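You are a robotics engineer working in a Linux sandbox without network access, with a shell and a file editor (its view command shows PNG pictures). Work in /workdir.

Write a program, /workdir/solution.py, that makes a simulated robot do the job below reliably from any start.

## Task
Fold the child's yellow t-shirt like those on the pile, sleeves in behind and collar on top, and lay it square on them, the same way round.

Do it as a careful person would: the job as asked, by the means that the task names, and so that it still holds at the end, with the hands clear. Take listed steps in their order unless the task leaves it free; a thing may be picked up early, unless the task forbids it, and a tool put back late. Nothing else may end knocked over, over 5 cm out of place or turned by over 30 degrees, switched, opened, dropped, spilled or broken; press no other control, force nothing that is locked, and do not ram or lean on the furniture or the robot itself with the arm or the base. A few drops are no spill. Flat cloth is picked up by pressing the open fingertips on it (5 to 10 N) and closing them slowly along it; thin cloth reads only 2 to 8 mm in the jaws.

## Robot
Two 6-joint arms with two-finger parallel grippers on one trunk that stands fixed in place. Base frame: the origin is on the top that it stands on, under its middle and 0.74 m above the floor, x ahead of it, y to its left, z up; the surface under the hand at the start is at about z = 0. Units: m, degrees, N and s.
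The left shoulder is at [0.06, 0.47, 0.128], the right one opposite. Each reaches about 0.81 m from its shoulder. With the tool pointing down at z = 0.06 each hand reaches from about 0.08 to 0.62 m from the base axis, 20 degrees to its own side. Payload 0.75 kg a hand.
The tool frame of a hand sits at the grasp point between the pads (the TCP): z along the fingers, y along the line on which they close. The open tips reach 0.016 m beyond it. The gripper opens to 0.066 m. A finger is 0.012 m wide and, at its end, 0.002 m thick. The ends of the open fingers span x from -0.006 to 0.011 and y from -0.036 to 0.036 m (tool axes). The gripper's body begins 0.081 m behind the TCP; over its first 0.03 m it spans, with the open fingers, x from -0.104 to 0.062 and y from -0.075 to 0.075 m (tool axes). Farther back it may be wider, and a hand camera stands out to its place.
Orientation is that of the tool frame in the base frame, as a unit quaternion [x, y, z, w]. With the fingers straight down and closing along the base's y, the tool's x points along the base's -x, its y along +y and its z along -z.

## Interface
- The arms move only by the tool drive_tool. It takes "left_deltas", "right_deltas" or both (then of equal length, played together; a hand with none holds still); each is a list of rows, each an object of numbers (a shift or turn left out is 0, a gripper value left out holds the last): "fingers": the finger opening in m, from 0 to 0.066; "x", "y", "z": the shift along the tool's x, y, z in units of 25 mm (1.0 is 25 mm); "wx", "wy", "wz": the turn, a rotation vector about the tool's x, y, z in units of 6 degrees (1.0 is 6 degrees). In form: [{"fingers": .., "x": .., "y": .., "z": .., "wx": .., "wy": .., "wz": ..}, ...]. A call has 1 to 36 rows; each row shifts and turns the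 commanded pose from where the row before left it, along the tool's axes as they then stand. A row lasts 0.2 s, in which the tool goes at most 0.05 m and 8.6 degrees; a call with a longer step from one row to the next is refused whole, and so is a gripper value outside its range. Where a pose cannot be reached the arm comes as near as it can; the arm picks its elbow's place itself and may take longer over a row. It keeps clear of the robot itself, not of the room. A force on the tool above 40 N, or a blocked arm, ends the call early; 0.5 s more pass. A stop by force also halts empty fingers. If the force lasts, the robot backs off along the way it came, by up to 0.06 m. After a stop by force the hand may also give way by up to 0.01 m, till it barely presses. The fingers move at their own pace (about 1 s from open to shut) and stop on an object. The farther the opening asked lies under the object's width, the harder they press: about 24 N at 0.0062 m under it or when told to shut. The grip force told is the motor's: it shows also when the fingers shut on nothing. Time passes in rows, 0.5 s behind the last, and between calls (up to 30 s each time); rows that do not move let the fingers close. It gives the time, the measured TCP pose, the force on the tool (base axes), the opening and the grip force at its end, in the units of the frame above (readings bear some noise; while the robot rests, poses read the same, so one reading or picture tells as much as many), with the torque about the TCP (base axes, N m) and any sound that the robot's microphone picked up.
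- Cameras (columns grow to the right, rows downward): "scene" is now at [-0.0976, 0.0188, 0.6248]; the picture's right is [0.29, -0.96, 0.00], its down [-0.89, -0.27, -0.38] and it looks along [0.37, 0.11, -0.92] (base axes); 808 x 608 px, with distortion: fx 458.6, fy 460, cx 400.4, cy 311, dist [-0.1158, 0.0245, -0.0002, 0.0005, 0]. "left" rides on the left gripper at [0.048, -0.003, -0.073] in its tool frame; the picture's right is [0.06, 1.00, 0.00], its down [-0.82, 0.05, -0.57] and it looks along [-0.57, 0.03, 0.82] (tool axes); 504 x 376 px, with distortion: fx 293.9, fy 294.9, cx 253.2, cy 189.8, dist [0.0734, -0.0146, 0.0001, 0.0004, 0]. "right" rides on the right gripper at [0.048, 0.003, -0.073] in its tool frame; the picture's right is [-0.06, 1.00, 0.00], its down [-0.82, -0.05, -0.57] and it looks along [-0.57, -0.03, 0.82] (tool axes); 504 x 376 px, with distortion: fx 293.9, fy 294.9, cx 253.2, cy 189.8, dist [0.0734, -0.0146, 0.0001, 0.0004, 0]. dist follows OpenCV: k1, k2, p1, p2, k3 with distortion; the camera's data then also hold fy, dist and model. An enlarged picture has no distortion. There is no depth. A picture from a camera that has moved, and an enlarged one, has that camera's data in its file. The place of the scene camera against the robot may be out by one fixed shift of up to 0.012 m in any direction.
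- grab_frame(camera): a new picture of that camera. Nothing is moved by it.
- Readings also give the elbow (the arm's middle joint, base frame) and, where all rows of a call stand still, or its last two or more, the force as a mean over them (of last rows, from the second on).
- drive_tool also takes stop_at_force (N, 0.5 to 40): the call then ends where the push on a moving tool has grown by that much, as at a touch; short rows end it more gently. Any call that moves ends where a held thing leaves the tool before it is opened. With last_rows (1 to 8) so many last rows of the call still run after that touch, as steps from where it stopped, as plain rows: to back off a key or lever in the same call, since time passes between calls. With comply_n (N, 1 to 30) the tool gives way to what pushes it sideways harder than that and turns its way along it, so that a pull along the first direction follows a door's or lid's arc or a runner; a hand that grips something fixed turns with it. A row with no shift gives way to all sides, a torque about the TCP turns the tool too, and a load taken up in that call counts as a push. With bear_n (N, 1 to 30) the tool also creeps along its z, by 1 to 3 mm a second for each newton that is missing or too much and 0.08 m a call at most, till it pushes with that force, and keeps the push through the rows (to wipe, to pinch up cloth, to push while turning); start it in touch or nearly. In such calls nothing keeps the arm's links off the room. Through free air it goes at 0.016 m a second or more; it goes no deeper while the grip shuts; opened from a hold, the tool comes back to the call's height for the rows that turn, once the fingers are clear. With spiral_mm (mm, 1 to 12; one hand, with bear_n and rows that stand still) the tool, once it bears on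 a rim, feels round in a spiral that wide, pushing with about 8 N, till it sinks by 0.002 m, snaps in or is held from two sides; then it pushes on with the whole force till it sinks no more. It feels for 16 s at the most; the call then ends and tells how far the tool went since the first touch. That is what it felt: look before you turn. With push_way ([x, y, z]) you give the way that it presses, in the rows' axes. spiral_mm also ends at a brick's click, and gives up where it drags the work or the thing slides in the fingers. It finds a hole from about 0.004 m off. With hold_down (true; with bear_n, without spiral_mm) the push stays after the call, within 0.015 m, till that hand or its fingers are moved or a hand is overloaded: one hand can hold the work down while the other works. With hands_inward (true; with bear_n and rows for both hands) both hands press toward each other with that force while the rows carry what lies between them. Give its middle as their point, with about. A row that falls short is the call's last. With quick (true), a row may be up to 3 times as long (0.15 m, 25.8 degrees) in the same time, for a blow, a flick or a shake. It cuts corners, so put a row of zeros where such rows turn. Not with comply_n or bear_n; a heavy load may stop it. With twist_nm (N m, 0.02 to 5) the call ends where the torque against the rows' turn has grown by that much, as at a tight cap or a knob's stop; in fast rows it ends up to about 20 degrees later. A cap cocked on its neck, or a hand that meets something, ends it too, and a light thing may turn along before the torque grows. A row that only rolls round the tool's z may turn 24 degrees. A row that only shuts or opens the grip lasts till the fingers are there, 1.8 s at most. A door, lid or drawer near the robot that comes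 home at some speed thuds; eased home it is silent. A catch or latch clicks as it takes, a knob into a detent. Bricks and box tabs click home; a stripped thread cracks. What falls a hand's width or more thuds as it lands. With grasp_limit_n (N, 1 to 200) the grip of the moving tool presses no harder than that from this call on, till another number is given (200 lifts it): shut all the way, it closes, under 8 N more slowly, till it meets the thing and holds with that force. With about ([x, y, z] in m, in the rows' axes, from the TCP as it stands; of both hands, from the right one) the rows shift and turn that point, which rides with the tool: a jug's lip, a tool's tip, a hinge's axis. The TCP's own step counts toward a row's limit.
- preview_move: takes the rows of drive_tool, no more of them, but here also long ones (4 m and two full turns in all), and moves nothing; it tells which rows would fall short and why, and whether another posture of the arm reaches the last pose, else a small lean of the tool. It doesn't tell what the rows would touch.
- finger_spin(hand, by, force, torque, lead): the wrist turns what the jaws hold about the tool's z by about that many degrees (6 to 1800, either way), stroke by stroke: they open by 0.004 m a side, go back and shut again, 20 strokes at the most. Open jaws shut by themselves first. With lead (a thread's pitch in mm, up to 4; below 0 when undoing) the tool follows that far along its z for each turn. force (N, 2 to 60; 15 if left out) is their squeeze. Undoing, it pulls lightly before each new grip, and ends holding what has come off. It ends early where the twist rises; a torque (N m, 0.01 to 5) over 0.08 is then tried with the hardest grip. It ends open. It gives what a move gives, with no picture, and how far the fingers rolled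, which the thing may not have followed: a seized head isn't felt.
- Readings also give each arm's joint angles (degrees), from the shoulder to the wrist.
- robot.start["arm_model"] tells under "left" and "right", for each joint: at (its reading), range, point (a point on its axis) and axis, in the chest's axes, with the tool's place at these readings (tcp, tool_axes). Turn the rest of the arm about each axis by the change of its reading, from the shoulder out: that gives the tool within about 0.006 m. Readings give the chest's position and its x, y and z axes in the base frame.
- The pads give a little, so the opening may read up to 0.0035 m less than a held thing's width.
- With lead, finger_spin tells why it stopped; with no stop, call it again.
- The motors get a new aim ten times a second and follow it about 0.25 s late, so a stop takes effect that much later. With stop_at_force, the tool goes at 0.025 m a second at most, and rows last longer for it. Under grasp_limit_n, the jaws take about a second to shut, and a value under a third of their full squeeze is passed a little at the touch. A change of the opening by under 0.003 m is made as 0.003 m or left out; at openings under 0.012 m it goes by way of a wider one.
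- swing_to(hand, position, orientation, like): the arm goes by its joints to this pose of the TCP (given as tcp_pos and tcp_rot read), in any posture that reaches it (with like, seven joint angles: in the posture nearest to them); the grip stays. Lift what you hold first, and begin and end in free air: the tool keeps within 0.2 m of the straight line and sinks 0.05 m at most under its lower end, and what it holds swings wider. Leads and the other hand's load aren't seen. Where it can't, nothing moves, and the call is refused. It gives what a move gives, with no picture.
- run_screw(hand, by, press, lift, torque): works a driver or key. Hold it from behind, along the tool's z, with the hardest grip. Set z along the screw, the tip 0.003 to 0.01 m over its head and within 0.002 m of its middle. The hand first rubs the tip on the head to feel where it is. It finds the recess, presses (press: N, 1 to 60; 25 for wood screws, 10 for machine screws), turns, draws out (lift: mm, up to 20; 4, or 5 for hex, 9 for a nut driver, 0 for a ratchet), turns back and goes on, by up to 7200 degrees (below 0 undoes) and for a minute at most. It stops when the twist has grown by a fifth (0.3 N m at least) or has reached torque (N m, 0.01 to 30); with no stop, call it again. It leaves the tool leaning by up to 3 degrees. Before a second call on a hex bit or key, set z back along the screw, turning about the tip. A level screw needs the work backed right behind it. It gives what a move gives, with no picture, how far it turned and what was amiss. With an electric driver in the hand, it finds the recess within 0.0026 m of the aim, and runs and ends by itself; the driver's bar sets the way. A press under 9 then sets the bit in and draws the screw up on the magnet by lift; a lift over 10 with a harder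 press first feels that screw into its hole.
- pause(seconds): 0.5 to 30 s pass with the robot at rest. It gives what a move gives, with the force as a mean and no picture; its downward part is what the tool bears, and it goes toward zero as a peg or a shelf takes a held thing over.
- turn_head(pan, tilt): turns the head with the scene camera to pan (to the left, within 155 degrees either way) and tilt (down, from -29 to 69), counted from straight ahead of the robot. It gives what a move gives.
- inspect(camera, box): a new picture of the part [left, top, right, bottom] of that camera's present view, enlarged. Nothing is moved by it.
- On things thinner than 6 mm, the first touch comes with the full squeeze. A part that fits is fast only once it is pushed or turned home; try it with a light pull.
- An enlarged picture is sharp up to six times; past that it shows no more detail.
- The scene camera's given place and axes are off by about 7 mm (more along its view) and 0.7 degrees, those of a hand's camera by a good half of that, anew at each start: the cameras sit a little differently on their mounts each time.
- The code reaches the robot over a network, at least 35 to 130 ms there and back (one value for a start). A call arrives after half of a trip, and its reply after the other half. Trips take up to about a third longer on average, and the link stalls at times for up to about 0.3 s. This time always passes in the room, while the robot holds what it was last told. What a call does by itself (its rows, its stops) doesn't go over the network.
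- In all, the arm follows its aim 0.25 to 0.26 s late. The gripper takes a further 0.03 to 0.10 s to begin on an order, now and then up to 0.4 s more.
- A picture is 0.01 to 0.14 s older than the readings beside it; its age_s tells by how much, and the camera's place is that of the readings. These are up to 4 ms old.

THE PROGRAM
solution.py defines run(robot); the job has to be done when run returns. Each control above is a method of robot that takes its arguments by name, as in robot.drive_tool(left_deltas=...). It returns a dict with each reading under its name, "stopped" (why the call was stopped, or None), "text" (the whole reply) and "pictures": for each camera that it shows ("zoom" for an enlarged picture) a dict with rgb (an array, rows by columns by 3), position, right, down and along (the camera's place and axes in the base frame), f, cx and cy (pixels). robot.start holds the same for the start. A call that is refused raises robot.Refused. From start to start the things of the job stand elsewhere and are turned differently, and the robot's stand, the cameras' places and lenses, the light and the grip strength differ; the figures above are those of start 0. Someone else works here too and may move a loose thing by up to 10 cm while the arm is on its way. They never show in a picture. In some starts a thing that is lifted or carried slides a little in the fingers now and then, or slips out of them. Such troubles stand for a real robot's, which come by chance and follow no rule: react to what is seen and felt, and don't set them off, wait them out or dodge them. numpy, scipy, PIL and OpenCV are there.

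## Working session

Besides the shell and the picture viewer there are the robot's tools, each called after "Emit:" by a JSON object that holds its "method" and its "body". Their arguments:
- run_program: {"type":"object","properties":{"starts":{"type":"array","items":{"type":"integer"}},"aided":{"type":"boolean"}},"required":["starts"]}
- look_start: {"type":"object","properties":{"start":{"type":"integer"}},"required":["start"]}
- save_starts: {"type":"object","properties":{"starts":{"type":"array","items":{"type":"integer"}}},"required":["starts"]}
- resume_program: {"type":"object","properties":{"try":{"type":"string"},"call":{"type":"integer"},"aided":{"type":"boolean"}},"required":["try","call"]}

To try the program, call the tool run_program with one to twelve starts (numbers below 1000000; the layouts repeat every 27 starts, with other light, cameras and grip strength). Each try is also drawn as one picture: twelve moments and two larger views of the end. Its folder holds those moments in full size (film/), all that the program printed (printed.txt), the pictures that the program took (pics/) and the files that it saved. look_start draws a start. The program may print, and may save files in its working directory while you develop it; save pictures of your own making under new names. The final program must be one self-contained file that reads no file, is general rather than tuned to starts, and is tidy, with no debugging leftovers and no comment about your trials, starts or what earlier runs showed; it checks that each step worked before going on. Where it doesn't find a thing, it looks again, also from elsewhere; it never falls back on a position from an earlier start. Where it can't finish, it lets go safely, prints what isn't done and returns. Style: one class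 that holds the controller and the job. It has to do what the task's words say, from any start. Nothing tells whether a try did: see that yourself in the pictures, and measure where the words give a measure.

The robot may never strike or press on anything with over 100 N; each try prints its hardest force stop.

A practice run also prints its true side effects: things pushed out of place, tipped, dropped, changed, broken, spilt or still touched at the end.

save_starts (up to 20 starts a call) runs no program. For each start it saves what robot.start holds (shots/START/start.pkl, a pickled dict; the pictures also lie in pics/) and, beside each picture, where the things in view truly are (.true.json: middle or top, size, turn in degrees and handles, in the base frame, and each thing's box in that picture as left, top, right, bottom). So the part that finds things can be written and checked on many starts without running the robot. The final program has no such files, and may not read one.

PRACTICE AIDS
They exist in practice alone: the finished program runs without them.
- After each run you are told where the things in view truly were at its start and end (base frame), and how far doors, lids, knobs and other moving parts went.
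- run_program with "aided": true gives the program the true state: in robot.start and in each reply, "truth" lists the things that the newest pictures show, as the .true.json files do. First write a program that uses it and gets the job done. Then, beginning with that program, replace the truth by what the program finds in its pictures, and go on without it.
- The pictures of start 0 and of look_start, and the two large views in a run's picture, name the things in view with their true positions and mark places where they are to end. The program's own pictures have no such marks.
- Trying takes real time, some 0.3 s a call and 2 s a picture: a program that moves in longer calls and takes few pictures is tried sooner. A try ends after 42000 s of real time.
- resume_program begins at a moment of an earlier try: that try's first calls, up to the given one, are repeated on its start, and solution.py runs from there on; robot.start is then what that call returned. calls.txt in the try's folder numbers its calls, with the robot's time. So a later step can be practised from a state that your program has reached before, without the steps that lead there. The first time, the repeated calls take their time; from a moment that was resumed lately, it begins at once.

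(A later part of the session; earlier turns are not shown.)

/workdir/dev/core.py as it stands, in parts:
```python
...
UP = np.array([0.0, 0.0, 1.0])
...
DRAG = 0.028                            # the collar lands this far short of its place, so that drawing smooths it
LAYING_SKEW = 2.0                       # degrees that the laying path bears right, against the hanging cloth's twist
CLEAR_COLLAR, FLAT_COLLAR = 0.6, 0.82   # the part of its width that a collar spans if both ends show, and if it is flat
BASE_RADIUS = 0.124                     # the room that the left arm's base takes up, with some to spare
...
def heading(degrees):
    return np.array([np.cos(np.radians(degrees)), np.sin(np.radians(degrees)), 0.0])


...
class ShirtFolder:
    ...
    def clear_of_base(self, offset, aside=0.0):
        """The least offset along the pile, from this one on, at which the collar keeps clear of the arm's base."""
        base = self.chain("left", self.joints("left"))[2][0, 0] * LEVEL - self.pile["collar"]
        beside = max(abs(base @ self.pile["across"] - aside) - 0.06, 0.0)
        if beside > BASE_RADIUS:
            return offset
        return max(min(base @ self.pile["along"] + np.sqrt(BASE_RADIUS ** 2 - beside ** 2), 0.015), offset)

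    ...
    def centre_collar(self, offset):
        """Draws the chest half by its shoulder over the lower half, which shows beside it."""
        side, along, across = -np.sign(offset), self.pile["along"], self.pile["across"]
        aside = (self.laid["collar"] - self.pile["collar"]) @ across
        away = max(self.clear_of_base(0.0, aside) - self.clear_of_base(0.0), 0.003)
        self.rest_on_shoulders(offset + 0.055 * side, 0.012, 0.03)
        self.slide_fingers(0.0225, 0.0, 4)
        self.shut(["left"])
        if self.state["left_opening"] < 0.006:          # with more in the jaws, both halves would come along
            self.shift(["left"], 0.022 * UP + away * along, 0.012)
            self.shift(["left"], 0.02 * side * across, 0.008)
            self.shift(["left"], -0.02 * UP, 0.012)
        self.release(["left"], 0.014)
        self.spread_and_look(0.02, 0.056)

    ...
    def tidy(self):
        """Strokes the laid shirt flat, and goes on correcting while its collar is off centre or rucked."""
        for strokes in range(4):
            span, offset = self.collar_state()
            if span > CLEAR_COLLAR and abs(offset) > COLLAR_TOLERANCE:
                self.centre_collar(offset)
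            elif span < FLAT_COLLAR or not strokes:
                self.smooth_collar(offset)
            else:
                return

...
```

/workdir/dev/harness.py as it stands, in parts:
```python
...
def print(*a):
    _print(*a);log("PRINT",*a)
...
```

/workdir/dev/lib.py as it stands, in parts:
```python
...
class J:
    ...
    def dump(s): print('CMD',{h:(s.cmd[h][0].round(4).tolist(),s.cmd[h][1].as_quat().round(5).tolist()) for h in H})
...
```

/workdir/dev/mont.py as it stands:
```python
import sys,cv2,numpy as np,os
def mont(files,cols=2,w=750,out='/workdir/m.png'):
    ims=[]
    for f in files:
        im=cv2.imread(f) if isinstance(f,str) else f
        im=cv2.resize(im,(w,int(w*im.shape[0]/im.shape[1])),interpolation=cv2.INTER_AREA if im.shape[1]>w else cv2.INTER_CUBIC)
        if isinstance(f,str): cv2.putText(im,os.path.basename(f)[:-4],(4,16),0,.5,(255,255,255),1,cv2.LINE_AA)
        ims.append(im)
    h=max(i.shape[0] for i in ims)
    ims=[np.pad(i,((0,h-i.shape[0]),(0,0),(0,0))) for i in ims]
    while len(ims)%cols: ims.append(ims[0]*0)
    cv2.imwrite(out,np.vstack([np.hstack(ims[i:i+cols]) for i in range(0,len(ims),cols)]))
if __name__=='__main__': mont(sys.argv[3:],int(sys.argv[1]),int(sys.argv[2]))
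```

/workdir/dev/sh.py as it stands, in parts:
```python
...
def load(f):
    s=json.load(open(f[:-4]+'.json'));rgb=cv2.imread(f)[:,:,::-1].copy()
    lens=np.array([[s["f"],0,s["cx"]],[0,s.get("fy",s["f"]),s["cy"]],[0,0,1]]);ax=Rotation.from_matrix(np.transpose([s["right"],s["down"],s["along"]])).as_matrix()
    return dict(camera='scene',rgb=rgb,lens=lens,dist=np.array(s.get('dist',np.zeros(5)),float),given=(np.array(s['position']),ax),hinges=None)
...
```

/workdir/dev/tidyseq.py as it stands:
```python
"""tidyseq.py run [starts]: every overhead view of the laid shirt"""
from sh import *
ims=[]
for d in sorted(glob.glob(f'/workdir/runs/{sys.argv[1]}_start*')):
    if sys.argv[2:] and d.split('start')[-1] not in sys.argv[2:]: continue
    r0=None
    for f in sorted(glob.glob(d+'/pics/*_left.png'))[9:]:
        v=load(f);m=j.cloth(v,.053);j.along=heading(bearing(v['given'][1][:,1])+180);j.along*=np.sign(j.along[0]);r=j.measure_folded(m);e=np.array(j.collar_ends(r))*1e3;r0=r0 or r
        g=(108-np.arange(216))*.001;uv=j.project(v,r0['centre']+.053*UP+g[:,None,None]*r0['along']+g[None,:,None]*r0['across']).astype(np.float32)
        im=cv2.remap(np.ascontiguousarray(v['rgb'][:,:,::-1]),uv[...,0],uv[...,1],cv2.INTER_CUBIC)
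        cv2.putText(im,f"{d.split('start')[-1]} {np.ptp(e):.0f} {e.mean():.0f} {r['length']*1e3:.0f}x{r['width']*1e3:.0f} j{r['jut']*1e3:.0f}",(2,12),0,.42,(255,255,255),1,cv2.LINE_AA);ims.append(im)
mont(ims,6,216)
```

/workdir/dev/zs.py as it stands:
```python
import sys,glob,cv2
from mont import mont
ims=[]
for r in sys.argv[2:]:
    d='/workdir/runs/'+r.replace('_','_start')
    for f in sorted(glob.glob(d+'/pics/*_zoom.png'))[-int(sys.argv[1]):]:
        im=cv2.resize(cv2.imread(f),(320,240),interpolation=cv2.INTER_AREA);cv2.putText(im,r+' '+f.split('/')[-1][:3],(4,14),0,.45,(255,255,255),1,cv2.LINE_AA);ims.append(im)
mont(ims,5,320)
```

View /workdir/m.png

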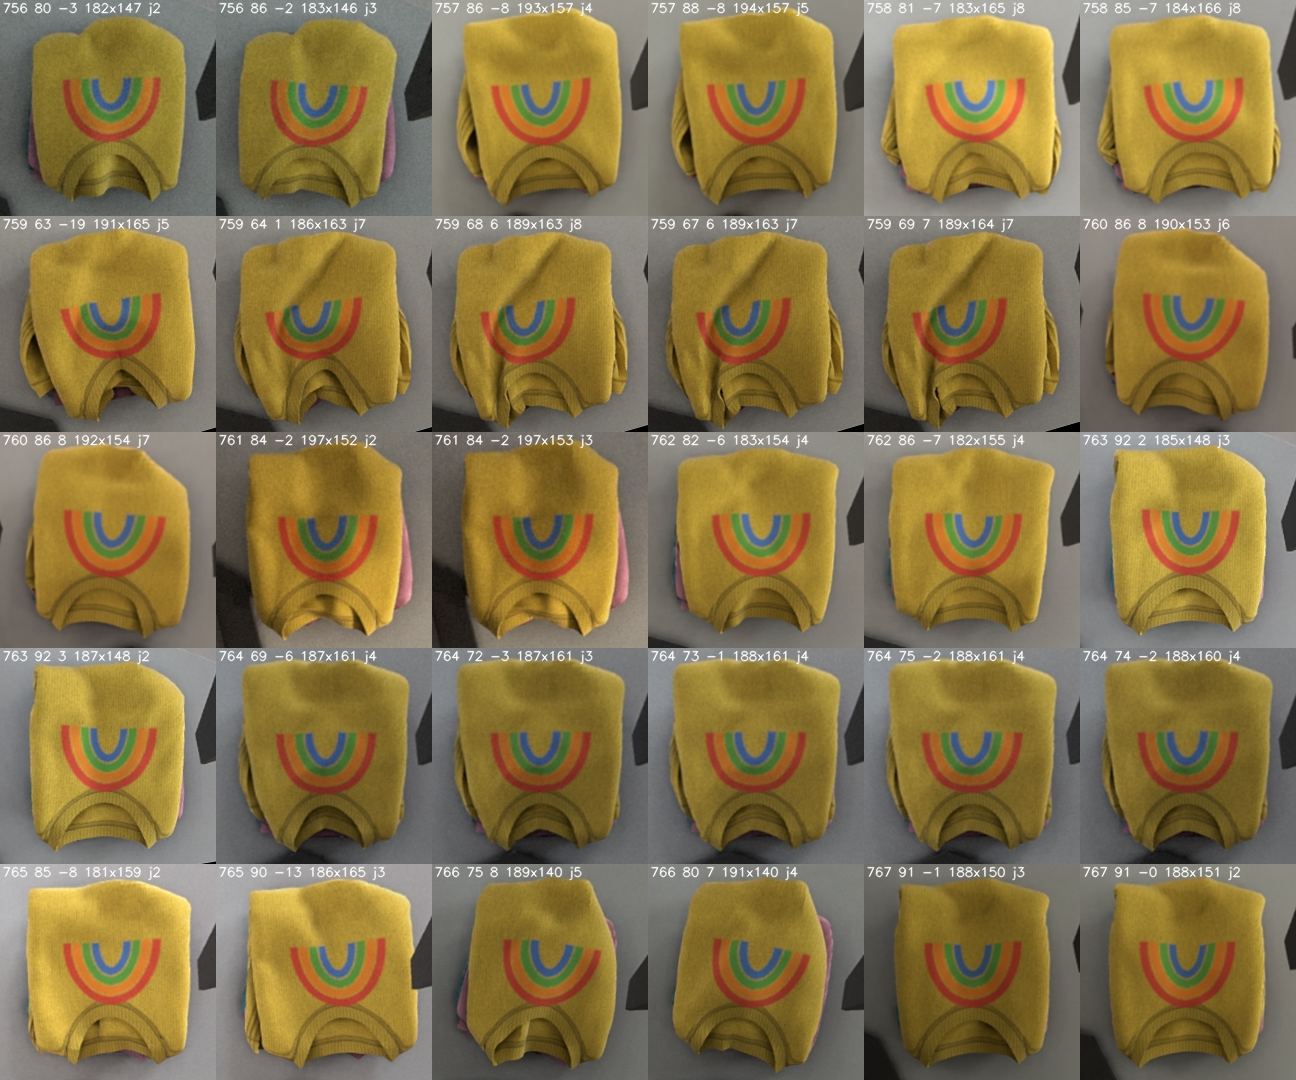

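```bash
cd /workdir/dev && cat > sh9.py <<'E'
from sh import *
import pickle,ast
R=pickle.load(open('/tmp/sh5.pkl','rb'));P={}
for f in glob.glob('/workdir/runs/0[345]*/log.txt'):
    for l in open(f):
        if l.startswith('TRUTH end') and 'pink' in l:
            t=ast.literal_eval(l.split(' ',2)[2]);P.setdefault(int(f.split('start')[-1].split('/')[0].split('_')[0])%27,[]).append([*t['centre'][:2],t['yaw']])
P={k:np.median(v,0) for k,v in P.items()};pickle.dump(P,open('/tmp/lay.pkl','wb'))
for k in sorted(P,key=lambda k:P[k][2]):
    x,y,a=P[k];A=heading(a-90);B=np.cross(UP,A);b=np.array([.06-x,.47-y,0]);u,v=b@A+.086,b@B;be=max(abs(v)-.06,0);land=-DRAG if be>.124 else np.clip(u+np.sqrt(.124**2-be**2),-DRAG,.015)
    print(f"{k:2d} ({x:.3f},{y:.3f}) yaw {a-90:+.0f} base u {u*1e3:.0f} v {v*1e3:.0f} land {land*1e3:+.0f} gap {np.hypot(land-u,be)*1e3:.0f} |",' '.join(f"{o['name'][:3]}:{o['off']:+.0f}/{o['span']:.0f}" for o in R if int(o['name'].split('_')[1])%27==k))
E
python3 sh9.py; python3 zs.py 5 119_759 065_732 050_570 074_744
```

```text
 9 (0.264,0.353) yaw -30 base u -149 v -1 land -25 gap 124 | 048:+7/76 049:+25/87 050:+10/107 051:+5/71 065:-7/95
 1 (0.255,0.354) yaw -26 base u -140 v 19 land -16 gap 124 | 048:-5/83 048:-3/85 049:-13/52 051:+8/74 065:-17/74
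 4 (0.275,0.416) yaw -25 base u -132 v -42 land -8 gap 124 | 048:+2/65 049:+18/63 050:+12/82 051:+1/56 065:+2/69
 8 (0.237,0.358) yaw -24 base u -121 v 30 land +3 gap 124 | 048:-1/77 048:-2/88 049:-3/86 050:-1/75 051:-1/77 065:+3/77
23 (0.268,0.418) yaw -24 base u -125 v -37 land -1 gap 124 | 052:+6/64 053:+5/67 053:+13/80 053:-7/96 053:+3/61 064:+2/73 074:+4/70
10 (0.279,0.386) yaw -19 base u -148 v 8 land -24 gap 124 | 048:-5/79 049:+2/56 050:-7/88 051:-1/86 065:+14/77
20 (0.312,0.333) yaw -8 base u -183 v 101 land -28 gap 160 | 052:+3/68 053:+8/89 053:+11/83 053:+5/95 053:+10/95 064:+5/93 074:+5/85
12 (0.328,0.365) yaw +0 base u -182 v 105 land -28 gap 160 | 049:+3/89 074:+3/89
 2 (0.312,0.305) yaw +3 base u -157 v 178 land -28 gap 175 | 048:+1/90 065:+7/86
13 (0.277,0.418) yaw +10 base u -119 v 89 land +2 gap 124 | 048:-5/90 049:-10/84 074:+5/88
17 (0.297,0.378) yaw +14 base u -122 v 147 land -28 gap 128 | 052:-16/83 053:+7/89 053:-8/85 064:-0/73 074:-4/86
 6 (0.298,0.396) yaw +16 base u -123 v 137 land -26 gap 124 | 049:-5/78 065:-3/104
11 (0.259,0.346) yaw +21 base u -55 v 187 land -28 gap 130 | 048:+6/89 050:+18/50 065:+9/69
 7 (0.306,0.344) yaw +22 base u -95 v 209 land -28 gap 163 | 049:+2/90 050:+9/90 051:-2/93 065:-0/91
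 0 (0.295,0.366) yaw +23 base u -90 v 188 land -28 gap 142 | 049:+1/81 051:+4/78 065:+1/97
 3 (0.280,0.391) yaw +25 base u -80 v 165 land -13 gap 124 | 049:-7/82 050:-8/85 051:+3/90 065:-17/61
15 (0.267,0.386) yaw +29 base u -54 v 174 land -5 gap 124 | 053:-3/81 053:-2/81 064:-1/60 074:-10/84
 5 (0.247,0.363) yaw +36 base u -2 v 196 land -28 gap 139 | 048:-21/84 048:-7/85 049:-16/85 065:+1/92
```

View /workdir/m.png

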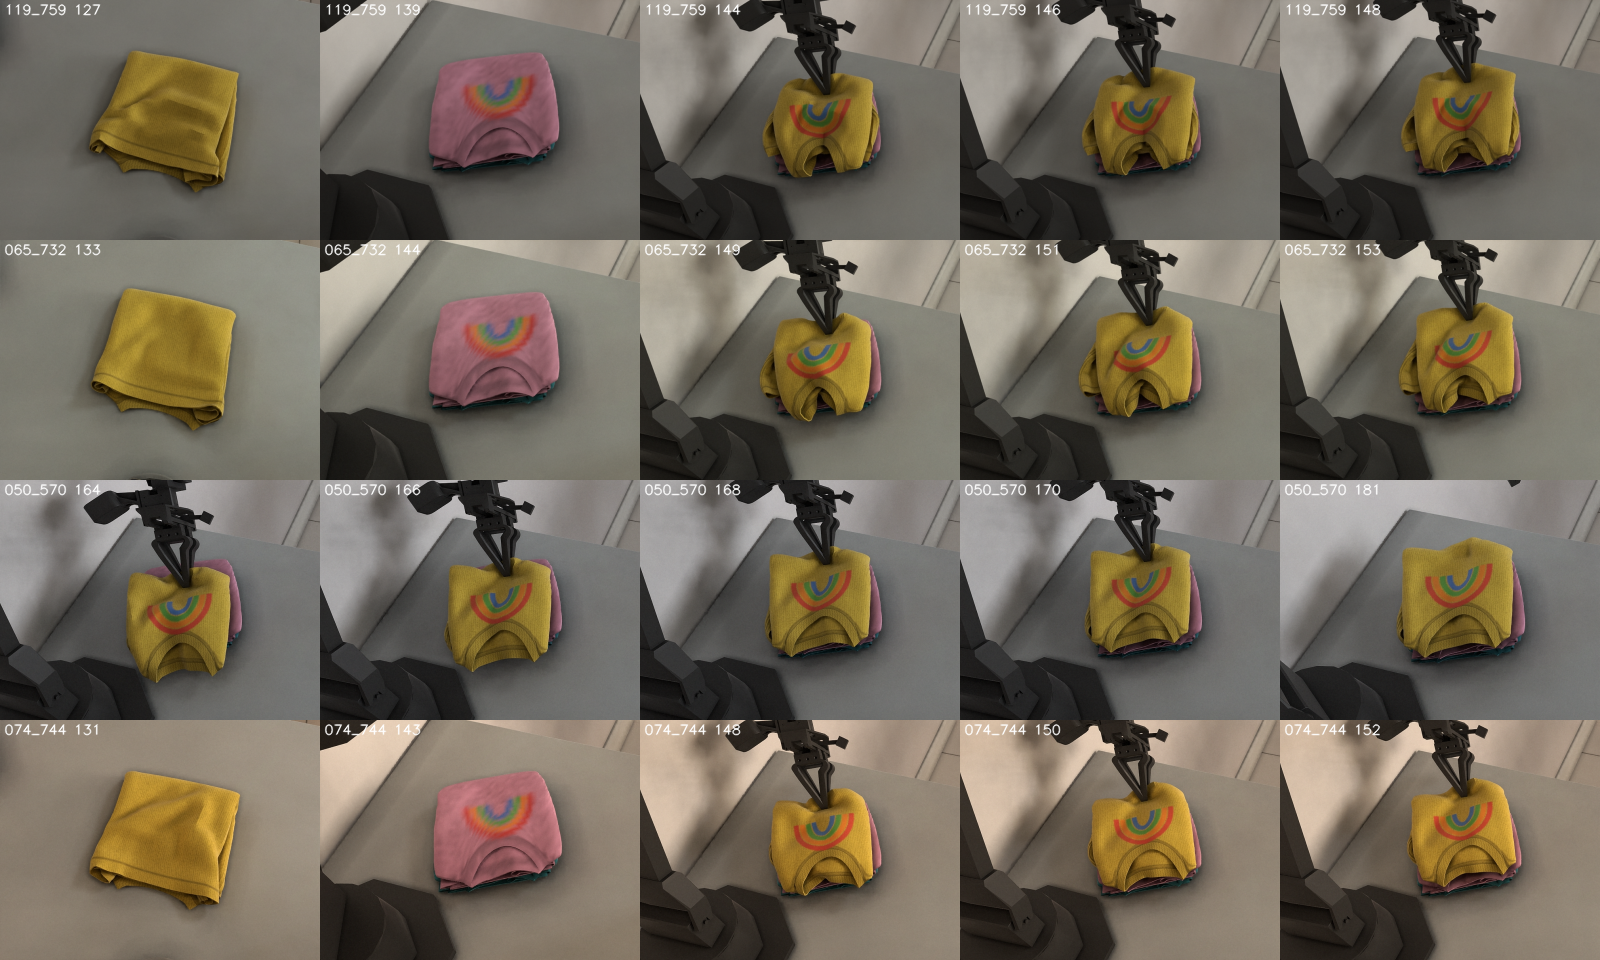

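```bash
cd /workdir/dev && for r in 044 050 052 053 064 065 074; do echo "== $r"; grep -nE "BASE_|clear_of_base|DRAG" core_$r.py | cut -c1-190; done; ls -d ../runs/0{54..73}_* 2>/dev/null | grep -v -E "064|065" | sed 's/.*runs.//' | tr '\n' ' '; for f in h15 h16 h17 h18; do echo "-- $f"; head -c 900 $f.py; done
```

```text
== 044
32:DRAG = 0.028                            # the collar lands this far short of its place, so that drawing smooths it
34:BASE_RADIUS = 0.112                     # the room that the left arm's base takes up
750:    def clear_of_base(self, offset, margin):
754:        if beside > BASE_RADIUS + margin:
756:        return np.clip(base @ self.pile["along"] + np.sqrt((BASE_RADIUS + margin) ** 2 - beside ** 2), offset, 0.015)
760:        return self.pile["collar"] + self.clear_of_base(-DRAG, 0.0) * self.pile["along"]
778:        middle = self.pile["centre"] + (0.004 + self.clear_of_base(0.0, 0.012)) * along
== 050
33:DRAG = 0.028                            # the collar lands this far short of its place, so that drawing smooths it
35:BASE_RADIUS = 0.112                     # the room that the left arm's base takes up
752:    def clear_of_base(self, offset, margin):
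756:        if beside > BASE_RADIUS + margin:
758:        return np.clip(base @ self.pile["along"] + np.sqrt((BASE_RADIUS + margin) ** 2 - beside ** 2), offset, 0.015)
762:        return self.pile["collar"] + self.clear_of_base(-DRAG, 0.0) * self.pile["along"]
781:        middle = self.pile["centre"] + (0.004 + self.clear_of_base(0.0, 0.012)) * along
== 052
34:DRAG = 0.028                            # the collar lands this far short of its place, so that drawing smooths it
36:BASE_RADIUS = 0.112                     # the room that the left arm's base takes up
762:    def clear_of_base(self, offset, margin):
766:        if beside > BASE_RADIUS + margin:
768:        return np.clip(base @ self.pile["along"] + np.sqrt((BASE_RADIUS + margin) ** 2 - beside ** 2), offset, 0.015)
772:        return self.pile["collar"] + self.clear_of_base(-DRAG, 0.0) * self.pile["along"]
791:        middle = self.pile["centre"] + (0.004 + self.clear_of_base(0.0, 0.012)) * along
== 053
34:DRAG = 0.028                            # the collar lands this far short of its place, so that drawing smooths it
36:BASE_RADIUS = 0.112                     # the room that the left arm's base takes up
766:    def clear_of_base(self, offset, margin):
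770:        if beside > BASE_RADIUS + margin:
772:        return np.clip(base @ self.pile["along"] + np.sqrt((BASE_RADIUS + margin) ** 2 - beside ** 2), offset, 0.015)
776:        return self.pile["collar"] + self.clear_of_base(-DRAG, 0.0) * self.pile["along"]
795:        middle = self.pile["centre"] + (0.004 + self.clear_of_base(0.0, 0.012)) * along
== 064
34:DRAG = 0.028                            # the collar lands this far short of its place, so that drawing smooths it
36:BASE_RADIUS = 0.124                     # the room that the left arm's base takes up, with some to spare
766:    def clear_of_base(self, offset):
770:        if beside > BASE_RADIUS:
772:        return np.clip(base @ self.pile["along"] + np.sqrt(BASE_RADIUS ** 2 - beside ** 2), offset, 0.015)
776:        return self.pile["collar"] + self.clear_of_base(-DRAG) * self.pile["along"]
795:        middle = self.pile["centre"] + (0.004 + self.clear_of_base(0.0)) * along
== 065
34:DRAG = 0.028                            # the collar lands this far short of its place, so that drawing smooths it
36:BASE_RADIUS = 0.124                     # the room that the left arm's base takes up, with some to spare
766:    def clear_of_base(self, offset):
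770:        if beside > BASE_RADIUS:
772:        return np.clip(base @ self.pile["along"] + np.sqrt(BASE_RADIUS ** 2 - beside ** 2), offset, 0.015)
776:        return self.pile["collar"] + self.clear_of_base(-DRAG) * self.pile["along"]
795:        middle = self.pile["centre"] + (0.004 + self.clear_of_base(0.0)) * along
== 074
34:DRAG = 0.028                            # the collar lands this far short of its place, so that drawing smooths it
36:BASE_RADIUS = 0.124                     # the room that the left arm's base takes up, with some to spare
765:    def clear_of_base(self, offset):
769:        if beside > BASE_RADIUS:
771:        return np.clip(base @ self.pile["along"] + np.sqrt(BASE_RADIUS ** 2 - beside ** 2), offset, 0.015)
775:        return self.pile["collar"] + self.clear_of_base(-DRAG) * self.pile["along"]
794:        middle = self.pile["centre"] + (0.004 + self.clear_of_base(0.0)) * along
054_start50 055_start77 056_start104 057_start131 058_start494 059_start487 060_start490 061_start550 062_start526 063_start548 067_start730 068_start732 069_start739 070_start730 071_start732 072_start491 073_start545 -- h15
class X(Dev):
    F=None
    def fold_side(s,hand,h):
        s.checkpoint('open' if hand=='right' else 'one');super().fold_side(hand,h)
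    def fold_in_half(s):
        s.checkpoint('two');super().fold_in_half()
    def stack(s):
        s.checkpoint('half');super().stack()
    def follow(s,paths):
        n=_s._getframe(1).f_code.co_name;f=s.F;N=len(next(iter(paths.values())))
        if f and f[0]=='slip' and f[1]==n and f[2] in paths and N>6:
            s.F=None;k=int(N*f[3]);super().follow({h:p[:k] for h,p in paths.items()});log('FAULT',f)
            s.drive({f[2]:[{'fingers':.05},{},{},{'fingers':0.}]});s.picture('scene')
            for h in paths: s.restart(h)
            raise RuntimeError('the arm was stopped (slip)')
        super().follow(paths)
    def touch_down(s,grips,*a):
        n=_s._getframe(1).f_code.co_name;f=s.F
        if f and f[0]=='miss' and f[1]==n and f[2] -- h16
class X(Dev):
    F=None
    def fold_side(s,hand,h):
        s.checkpoint('open' if hand=='right' else 'one');super().fold_side(hand,h)
    def fold_in_half(s):
        s.checkpoint('two');super().fold_in_half()
    def stack(s):
        s.checkpoint('half');super().stack()
    def follow(s,paths):
        n=_s._getframe(1).f_code.co_name;f=s.F;N=len(next(iter(paths.values())))
        if f and f[0]=='slip' and f[1]==n and f[2] in paths and N>6:
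            s.F=None;k=int(N*f[3]);super().follow({h:p[:k] for h,p in paths.items()});log('FAULT',f)
            s.drive({f[2]:[{'fingers':.05},{},{},{'fingers':0.}]});s.picture('scene')
            for h in paths: s.restart(h)
            raise RuntimeError('the arm was stopped (slip)')
        super().follow(paths)
    def touch_down(s,grips,*a):
        n=_s._getframe(1).f_code.co_name;f=s.F
        if f and f[0]=='miss' and f[1]==n and f[2] -- h17
class X(Dev):
    def fold_side(s,hand,h):
        s.checkpoint('open' if hand=='right' else 'one');super().fold_side(hand,h)
    def fold_in_half(s):
        s.checkpoint('two');super().fold_in_half()
    def stack(s):
        s.checkpoint('half');super().stack()
def run(robot):
    import os
    s=X(robot);v=V[int(os.getcwd().split('start')[-1].split('_')[0])//27%len(V)];log(v);globals().update(v);s.run()
    if s.pile: s.evaluate()
V=[dict(FOLD_ALLOWANCE=.016),dict(FOLD_ALLOWANCE=.020)]
-- h18
def run(robot):
    s=Dev(robot);v=dict(BASE_RADIUS=.127);log(v);globals().update(v)
    s.clear_of_base=lambda a,b:Dev.clear_of_base(s,a,0 if b==0 else -.003)
    s.stack();s.evaluate()
```

```bash
cd /workdir/dev && python3 - <<'E'
s=open('core.py').read()
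def rep(a,b):
    global s
    assert s.count(a)==1,a
    s=s.replace(a,b)
rep('''abs(base @ self.pile["across"] - aside) - 0.06, 0.0)''','''abs(base @ self.pile["across"] - aside) - self.collar_width / 2, 0.0)''')
rep('''aside = (self.laid["collar"] - self.pile["collar"]) @ across''','''aside = (self.laid["collar"] - self.pile["collar"]) @ across + 0.01 * side''')
rep("FLAT_COLLAR = 0.6, 0.82","FLAT_COLLAR = 0.6, 0.78")
rep("for strokes in range(4)","for strokes in range(3)")
open('core.py','w').write(s)
E
cp core.py ../solution.py; cp core.py core_120.py; md5sum core.py; python3 -c "
for n in range(768,860): 
    if n%27 in (3,15): print(n,n%27,end='; ')"
```

```text
468abf0dab4aad9989637665dea5c925  core.py
771 15; 786 3; 798 15; 813 3; 825 15; 840 3; 852 15; 
```

Emit:
{"method": "run_program", "body": {"starts": [768,769,770,771,772,773,774,775,776,777,778,779]}}

```text
start 768: the program ran to its end; ended at 208 s after 162 calls; force stops 0; side effects: none; picture: runs/120_start768/film.png
truly, at the start (base frame, m): yellow t-shirt middle [0.241, 0.02, 0.002], its own corners (two of the hem, then the upper outer ends) [[0.424, 0.155, 0.002], [0.423, -0.114, 0.005], [0.154, -0.189, 0.003], [0.154, 0.229, 0.003]], the middle of its top edge [0.081, 0.02, 0.002], 100% lying open; folded pink t-shirt middle [0.328, 0.365, 0.03], turned 90.0 degrees; folded teal t-shirt middle [0.331, 0.375, 0.01], turned 88.0 degrees
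truly, at the end (base frame, m): yellow t-shirt middle [0.342, 0.364, 0.055], its own corners (two of the hem, then the upper outer ends) [[0.242, 0.299, 0.041], [0.266, 0.439, 0.048], [0.334, 0.328, 0.059], [0.331, 0.41, 0.059]], the middle of its top edge [0.252, 0.364, 0.042], 28% lying open; folded pink t-shirt middle [0.328, 0.365, 0.03], turned 90.0 degrees; folded teal t-shirt middle [0.331, 0.375, 0.01], turned 88.0 degrees
The shirt lies folded on the pile.

start 769: the program ran to its end; ended at 211 s after 150 calls; force stops 0; side effects: none; picture: runs/120_start769/film.png
truly, at the start (base frame, m): yellow t-shirt middle [0.241, 0.02, 0.002], its own corners (two of the hem, then the upper outer ends) [[0.423, 0.155, 0.002], [0.424, -0.114, 0.005], [0.154, -0.189, 0.003], [0.153, 0.229, 0.003]], the middle of its top edge [0.081, 0.02, 0.002], 100% lying open; folded pink t-shirt middle [0.277, 0.418, 0.03], turned 100.0 degrees; folded teal t-shirt middle [0.277, 0.421, 0.01], turned 97.0 degrees
truly, at the end (base frame, m): yellow t-shirt middle [0.294, 0.428, 0.055], its own corners (two of the hem, then the upper outer ends) [[0.23, 0.363, 0.042], [0.225, 0.463, 0.042], [0.297, 0.392, 0.049], [0.266, 0.465, 0.063]], the middle of its top edge [0.221, 0.407, 0.042], 28% lying open; folded pink t-shirt middle [0.277, 0.418, 0.03], turned 100.0 degrees; folded teal t-shirt middle [0.277, 0.421, 0.01], turned 97.0 degrees
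The shirt lies folded on the pile.

start 770: the program ran to its end; ended at 206 s after 151 calls; force stops 0; side effects: none; picture: runs/120_start770/film.png
truly, at the start (base frame, m): yellow t-shirt middle [0.241, 0.02, 0.002], its own corners (two of the hem, then the upper outer ends) [[0.424, 0.155, 0.002], [0.423, -0.114, 0.005], [0.154, -0.189, 0.003], [0.154, 0.229, 0.003]], the middle of its top edge [0.081, 0.02, 0.002], 100% lying open; folded pink t-shirt middle [0.267, 0.379, 0.03], turned 110.0 degrees; folded teal t-shirt middle [0.266, 0.382, 0.01], turned 108.0 degrees
truly, at the end (base frame, m): yellow t-shirt middle [0.277, 0.38, 0.055], its own corners (two of the hem, then the upper outer ends) [[0.221, 0.347, 0.042], [0.176, 0.405, 0.045], [0.286, 0.338, 0.058], [0.25, 0.411, 0.059]], the middle of its top edge [0.197, 0.343, 0.042], 27% lying open; folded pink t-shirt middle [0.267, 0.379, 0.03], turned 110.0 degrees; folded teal t-shirt middle [0.266, 0.382, 0.01], turned 108.0 degrees
The shirt lies folded on the pile.

start 771: the program ran to its end; ended at 206 s after 152 calls; force stops 0; side effects: none; picture: runs/120_start771/film.png
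truly, at the start (base frame, m): yellow t-shirt middle [0.241, 0.02, 0.002], its own corners (two of the hem, then the upper outer ends) [[0.424, 0.155, 0.002], [0.423, -0.114, 0.005], [0.154, -0.189, 0.003], [0.154, 0.229, 0.003]], the middle of its top edge [0.081, 0.02, 0.002], 100% lying open; folded pink t-shirt middle [0.267, 0.386, 0.03], turned 119.0 degrees; folded teal t-shirt middle [0.266, 0.393, 0.01], turned 117.0 degrees
truly, at the end (base frame, m): yellow t-shirt middle [0.284, 0.386, 0.055], its own corners (two of the hem, then the upper outer ends) [[0.237, 0.314, 0.042], [0.183, 0.405, 0.042], [0.292, 0.34, 0.062], [0.241, 0.417, 0.051]], the middle of its top edge [0.203, 0.333, 0.042], 29% lying open; folded pink t-shirt middle [0.267, 0.386, 0.03], turned 119.0 degrees; folded teal t-shirt middle [0.266, 0.393, 0.01], turned 117.0 degrees
The shirt lies folded on the pile.

start 772: the program ran to its end; ended at 192 s after 148 calls; force stops 0; side effects: none; picture: runs/120_start772/film.png
truly, at the start (base frame, m): yellow t-shirt middle [0.241, 0.02, 0.002], its own corners (two of the hem, then the upper outer ends) [[0.424, 0.155, 0.002], [0.423, -0.114, 0.005], [0.154, -0.189, 0.003], [0.154, 0.229, 0.003]], the middle of its top edge [0.081, 0.02, 0.002], 100% lying open; folded pink t-shirt middle [0.318, 0.332, 0.03], turned 84.0 degrees; folded teal t-shirt middle [0.322, 0.346, 0.01], turned 81.0 degrees
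truly, at the end (base frame, m): yellow t-shirt middle [0.327, 0.322, 0.055], its own corners (two of the hem, then the upper outer ends) [[0.245, 0.296, 0.042], [0.259, 0.371, 0.042], [0.317, 0.282, 0.055], [0.31, 0.36, 0.057]], the middle of its top edge [0.236, 0.338, 0.042], 28% lying open; folded pink t-shirt middle [0.318, 0.332, 0.03], turned 84.0 degrees; folded teal t-shirt middle [0.322, 0.346, 0.01], turned 81.0 degrees
The shirt lies folded on the pile.

start 773: the program ran to its end; ended at 204 s after 152 calls; force stops 0; side effects: none; picture: runs/120_start773/film.png
truly, at the start (base frame, m): yellow t-shirt middle [0.241, 0.02, 0.002], its own corners (two of the hem, then the upper outer ends) [[0.424, 0.155, 0.002], [0.423, -0.114, 0.005], [0.154, -0.189, 0.003], [0.154, 0.229, 0.003]], the middle of its top edge [0.081, 0.02, 0.002], 100% lying open; folded pink t-shirt middle [0.297, 0.378, 0.03], turned 104.0 degrees; folded teal t-shirt middle [0.297, 0.381, 0.01], turned 102.0 degrees
truly, at the end (base frame, m): yellow t-shirt middle [0.305, 0.387, 0.056], its own corners (two of the hem, then the upper outer ends) [[0.225, 0.348, 0.042], [0.214, 0.42, 0.042], [0.303, 0.348, 0.065], [0.284, 0.424, 0.059]], the middle of its top edge [0.218, 0.372, 0.047], 27% lying open; folded pink t-shirt middle [0.298, 0.378, 0.03], turned 104.0 degrees; folded teal t-shirt middle [0.297, 0.381, 0.01], turned 102.0 degrees
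The shirt lies folded on the pile.

start 774: the program ran to its end; ended at 203 s after 152 calls; force stops 0; side effects: none; picture: runs/120_start774/film.png
truly, at the start (base frame, m): yellow t-shirt middle [0.241, 0.02, 0.002], its own corners (two of the hem, then the upper outer ends) [[0.424, 0.155, 0.002], [0.423, -0.114, 0.005], [0.154, -0.189, 0.003], [0.154, 0.229, 0.003]], the middle of its top edge [0.081, 0.02, 0.002], 100% lying open; folded pink t-shirt middle [0.279, 0.354, 0.03], turned 106.0 degrees; folded teal t-shirt middle [0.279, 0.357, 0.01], turned 104.0 degrees
truly, at the end (base frame, m): yellow t-shirt middle [0.292, 0.358, 0.056], its own corners (two of the hem, then the upper outer ends) [[0.219, 0.328, 0.042], [0.181, 0.361, 0.038], [0.297, 0.313, 0.062], [0.269, 0.396, 0.063]], the middle of its top edge [0.206, 0.337, 0.05], 26% lying open; folded pink t-shirt middle [0.279, 0.354, 0.03], turned 106.0 degrees; folded teal t-shirt middle [0.279, 0.357, 0.01], turned 104.0 degrees
The shirt lies folded on the pile.

start 775: the program ran to its end; ended at 209 s after 153 calls; force stops 0; side effects: none; picture: runs/120_start775/film.png
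truly, at the start (base frame, m): yellow t-shirt middle [0.241, 0.02, 0.002], its own corners (two of the hem, then the upper outer ends) [[0.423, 0.155, 0.002], [0.424, -0.114, 0.005], [0.154, -0.189, 0.003], [0.153, 0.229, 0.003]], the middle of its top edge [0.081, 0.02, 0.002], 100% lying open; folded pink t-shirt middle [0.313, 0.337, 0.03], turned 103.0 degrees; folded teal t-shirt middle [0.313, 0.34, 0.01], turned 100.0 degrees
truly, at the end (base frame, m): yellow t-shirt middle [0.325, 0.338, 0.056], its own corners (two of the hem, then the upper outer ends) [[0.249, 0.295, 0.042], [0.242, 0.378, 0.045], [0.322, 0.282, 0.058], [0.305, 0.386, 0.065]], the middle of its top edge [0.233, 0.335, 0.042], 26% lying open; folded pink t-shirt middle [0.313, 0.337, 0.03], turned 103.0 degrees; folded teal t-shirt middle [0.313, 0.34, 0.01], turned 100.0 degrees
The shirt lies folded on the pile.

start 776: the program ran to its end; ended at 211 s after 157 calls; force stops 0; side effects: none; picture: runs/120_start776/film.png
truly, at the start (base frame, m): yellow t-shirt middle [0.241, 0.02, 0.002], its own corners (two of the hem, then the upper outer ends) [[0.423, 0.155, 0.002], [0.424, -0.114, 0.005], [0.154, -0.189, 0.003], [0.153, 0.229, 0.003]], the middle of its top edge [0.081, 0.02, 0.002], 100% lying open; folded pink t-shirt middle [0.312, 0.333, 0.03], turned 82.0 degrees; folded teal t-shirt middle [0.317, 0.348, 0.01], turned 79.0 degrees
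truly, at the end (base frame, m): yellow t-shirt middle [0.323, 0.326, 0.055], its own corners (two of the hem, then the upper outer ends) [[0.215, 0.29, 0.039], [0.261, 0.382, 0.042], [0.306, 0.292, 0.048], [0.311, 0.361, 0.066]], the middle of its top edge [0.237, 0.345, 0.042], 29% lying open; folded pink t-shirt middle [0.312, 0.333, 0.03], turned 82.0 degrees; folded teal t-shirt middle [0.317, 0.348, 0.01], turned 79.0 degrees
The shirt lies folded on the pile.

start 777: the program ran to its end; ended at 219 s after 154 calls; force stops 0; side effects: none; picture: runs/120_start777/film.png
truly, at the start (base frame, m): yellow t-shirt middle [0.241, 0.02, 0.002], its own corners (two of the hem, then the upper outer ends) [[0.424, 0.155, 0.002], [0.423, -0.114, 0.005], [0.154, -0.189, 0.003], [0.154, 0.229, 0.003]], the middle of its top edge [0.081, 0.02, 0.002], 100% lying open; folded pink t-shirt middle [0.306, 0.399, 0.03], turned 108.0 degrees; folded teal t-shirt middle [0.306, 0.403, 0.01], turned 105.0 degrees
truly, at the end (base frame, m): yellow t-shirt middle [0.321, 0.398, 0.054], its own corners (two of the hem, then the upper outer ends) [[0.244, 0.348, 0.042], [0.208, 0.44, 0.051], [0.334, 0.358, 0.062], [0.301, 0.428, 0.051]], the middle of its top edge [0.237, 0.36, 0.047], 27% lying open; folded pink t-shirt middle [0.306, 0.399, 0.03], turned 108.0 degrees; folded teal t-shirt middle [0.306, 0.403, 0.01], turned 105.0 degrees
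The shirt lies folded on the pile.

start 778: the program ran to its end; ended at 199 s after 151 calls; force stops 0; side effects: none; picture: runs/120_start778/film.png
truly, at the start (base frame, m): yellow t-shirt middle [0.241, 0.02, 0.002], its own corners (two of the hem, then the upper outer ends) [[0.423, 0.155, 0.002], [0.424, -0.114, 0.005], [0.154, -0.189, 0.003], [0.153, 0.229, 0.003]], the middle of its top edge [0.081, 0.02, 0.002], 100% lying open; folded pink t-shirt middle [0.265, 0.35, 0.03], turned 103.0 degrees; folded teal t-shirt middle [0.265, 0.354, 0.01], turned 101.0 degrees
truly, at the end (base frame, m): yellow t-shirt middle [0.274, 0.357, 0.055], its own corners (two of the hem, then the upper outer ends) [[0.205, 0.31, 0.042], [0.182, 0.397, 0.042], [0.28, 0.317, 0.066], [0.249, 0.395, 0.056]], the middle of its top edge [0.187, 0.326, 0.042], 28% lying open; folded pink t-shirt middle [0.265, 0.35, 0.03], turned 103.0 degrees; folded teal t-shirt middle [0.265, 0.354, 0.01], turned 101.0 degrees
The shirt lies folded on the pile.

start 779: the program ran to its end; ended at 191 s after 144 calls; force stops 0; side effects: none; picture: runs/120_start779/film.png
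truly, at the start (base frame, m): yellow t-shirt middle [0.241, 0.02, 0.002], its own corners (two of the hem, then the upper outer ends) [[0.423, 0.155, 0.002], [0.424, -0.114, 0.005], [0.154, -0.189, 0.003], [0.153, 0.229, 0.003]], the middle of its top edge [0.081, 0.02, 0.002], 100% lying open; folded pink t-shirt middle [0.268, 0.418, 0.03], turned 66.0 degrees; folded teal t-shirt middle [0.275, 0.429, 0.01], turned 64.0 degrees
truly, at the end (base frame, m): yellow t-shirt middle [0.277, 0.414, 0.056], its own corners (two of the hem, then the upper outer ends) [[0.197, 0.425, 0.042], [0.223, 0.482, 0.042], [0.258, 0.369, 0.059], [0.283, 0.457, 0.06]], the middle of its top edge [0.197, 0.446, 0.048], 25% lying open; folded pink t-shirt middle [0.268, 0.418, 0.03], turned 66.0 degrees; folded teal t-shirt middle [0.275, 0.429, 0.01], turned 64.0 degrees
The shirt lies folded on the pile.
```

```bash
cd /workdir/dev && cat > /tmp/t120.txt <<'E'
{768:((328,365),90,(342,364),(252,364),(242,299),(266,439)),
769:((277,418),100,(294,428),(221,407),(230,363),(225,463)),
770:((267,379),110,(277,380),(197,343),(221,347),(176,405)),
771:((267,386),119,(284,386),(203,333),(237,314),(183,405)),
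772:((318,332),84,(327,322),(236,338),(245,296),(259,371)),
773:((298,378),104,(305,387),(218,372),(225,348),(214,420)),
774:((279,354),106,(292,358),(206,337),(219,328),(181,361)),
775:((313,337),103,(325,338),(233,335),(249,295),(242,378)),
776:((312,333),82,(323,326),(237,345),(215,290),(261,382)),
777:((306,399),108,(321,398),(237,360),(244,348),(208,440)),
778:((265,350),103,(274,357),(187,326),(205,310),(182,397)),
779:((268,418),66,(277,414),(197,446),(197,425),(223,482))}
E
python3 tidyseq.py 120; cp ../m.png ../m_seq.png; python3 edges.py 120 /tmp/t120.txt
```

```text
768 collar +0 fold +0 right -3 left -4 twist -6 | collar +1 fold -1 right +1 left -2 twist -4 | jut 4 neck off -5 hem across -66,+74 along -86,-62
769 collar +9 fold +20 right +16 left +21 twist +7 | collar +12 fold +15 right +10 left +8 twist +1 | jut 3 neck off -8 hem across -46,+53 along -56,-43
770 collar -8 fold +4 right +4 left -1 twist +5 | collar -6 fold +3 right +3 left -8 twist +2 | jut 4 neck off -4 hem across -14,+56 along -54,-77
771 collar -6 fold +6 right -1 left -8 twist +2 | collar -4 fold +5 right -5 left -11 twist -1 | jut 4 neck off -8 hem across -48,+57 along -61,-64
772 collar -3 fold +2 right -9 left -9 twist -0 | collar -3 fold +2 right -9 left -10 twist -1 | jut 3 neck off +5 hem across -43,+33 along -69,-63
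773 collar -2 fold -3 right +14 left +2 twist -2 | collar -3 fold -4 right +12 left +2 twist -2 | jut 1 neck off +3 hem across -11,+61 along -78,-71
774 collar +0 fold +12 right +14 left +4 twist +1 | collar +2 fold +11 right +2 left -1 twist -5 | jut 1 neck off -4 hem across -8,+34 along -65,-92
775 collar -5 fold +10 right +0 left +0 twist -7 | collar -7 fold +12 right -5 left -1 twist -9 | jut 2 neck off +4 hem across -27,+56 along -72,-60
776 collar -4 fold +6 right -13 left +0 twist +1 | collar -2 fold +7 right -11 left +3 twist +3 | jut 6 neck off +10 hem across -56,+41 along -90,-57
777 collar -2 fold +6 right -2 left -3 twist +3 | collar +1 fold +5 right -4 left -7 twist -0 | jut 5 neck off -9 hem across -29,+69 along -75,-81
778 collar -8 fold +3 right +12 left +11 twist +3 | collar -5 fold +3 right +6 left +7 twist -1 | jut 5 neck off -12 hem across -25,+64 along -67,-70
779 collar -3 fold +1 right +10 left -7 twist +2 | collar -3 fold +1 right +8 left -8 twist +1 | jut 2 neck off -1 hem across -22,+40 along -68,-67
```

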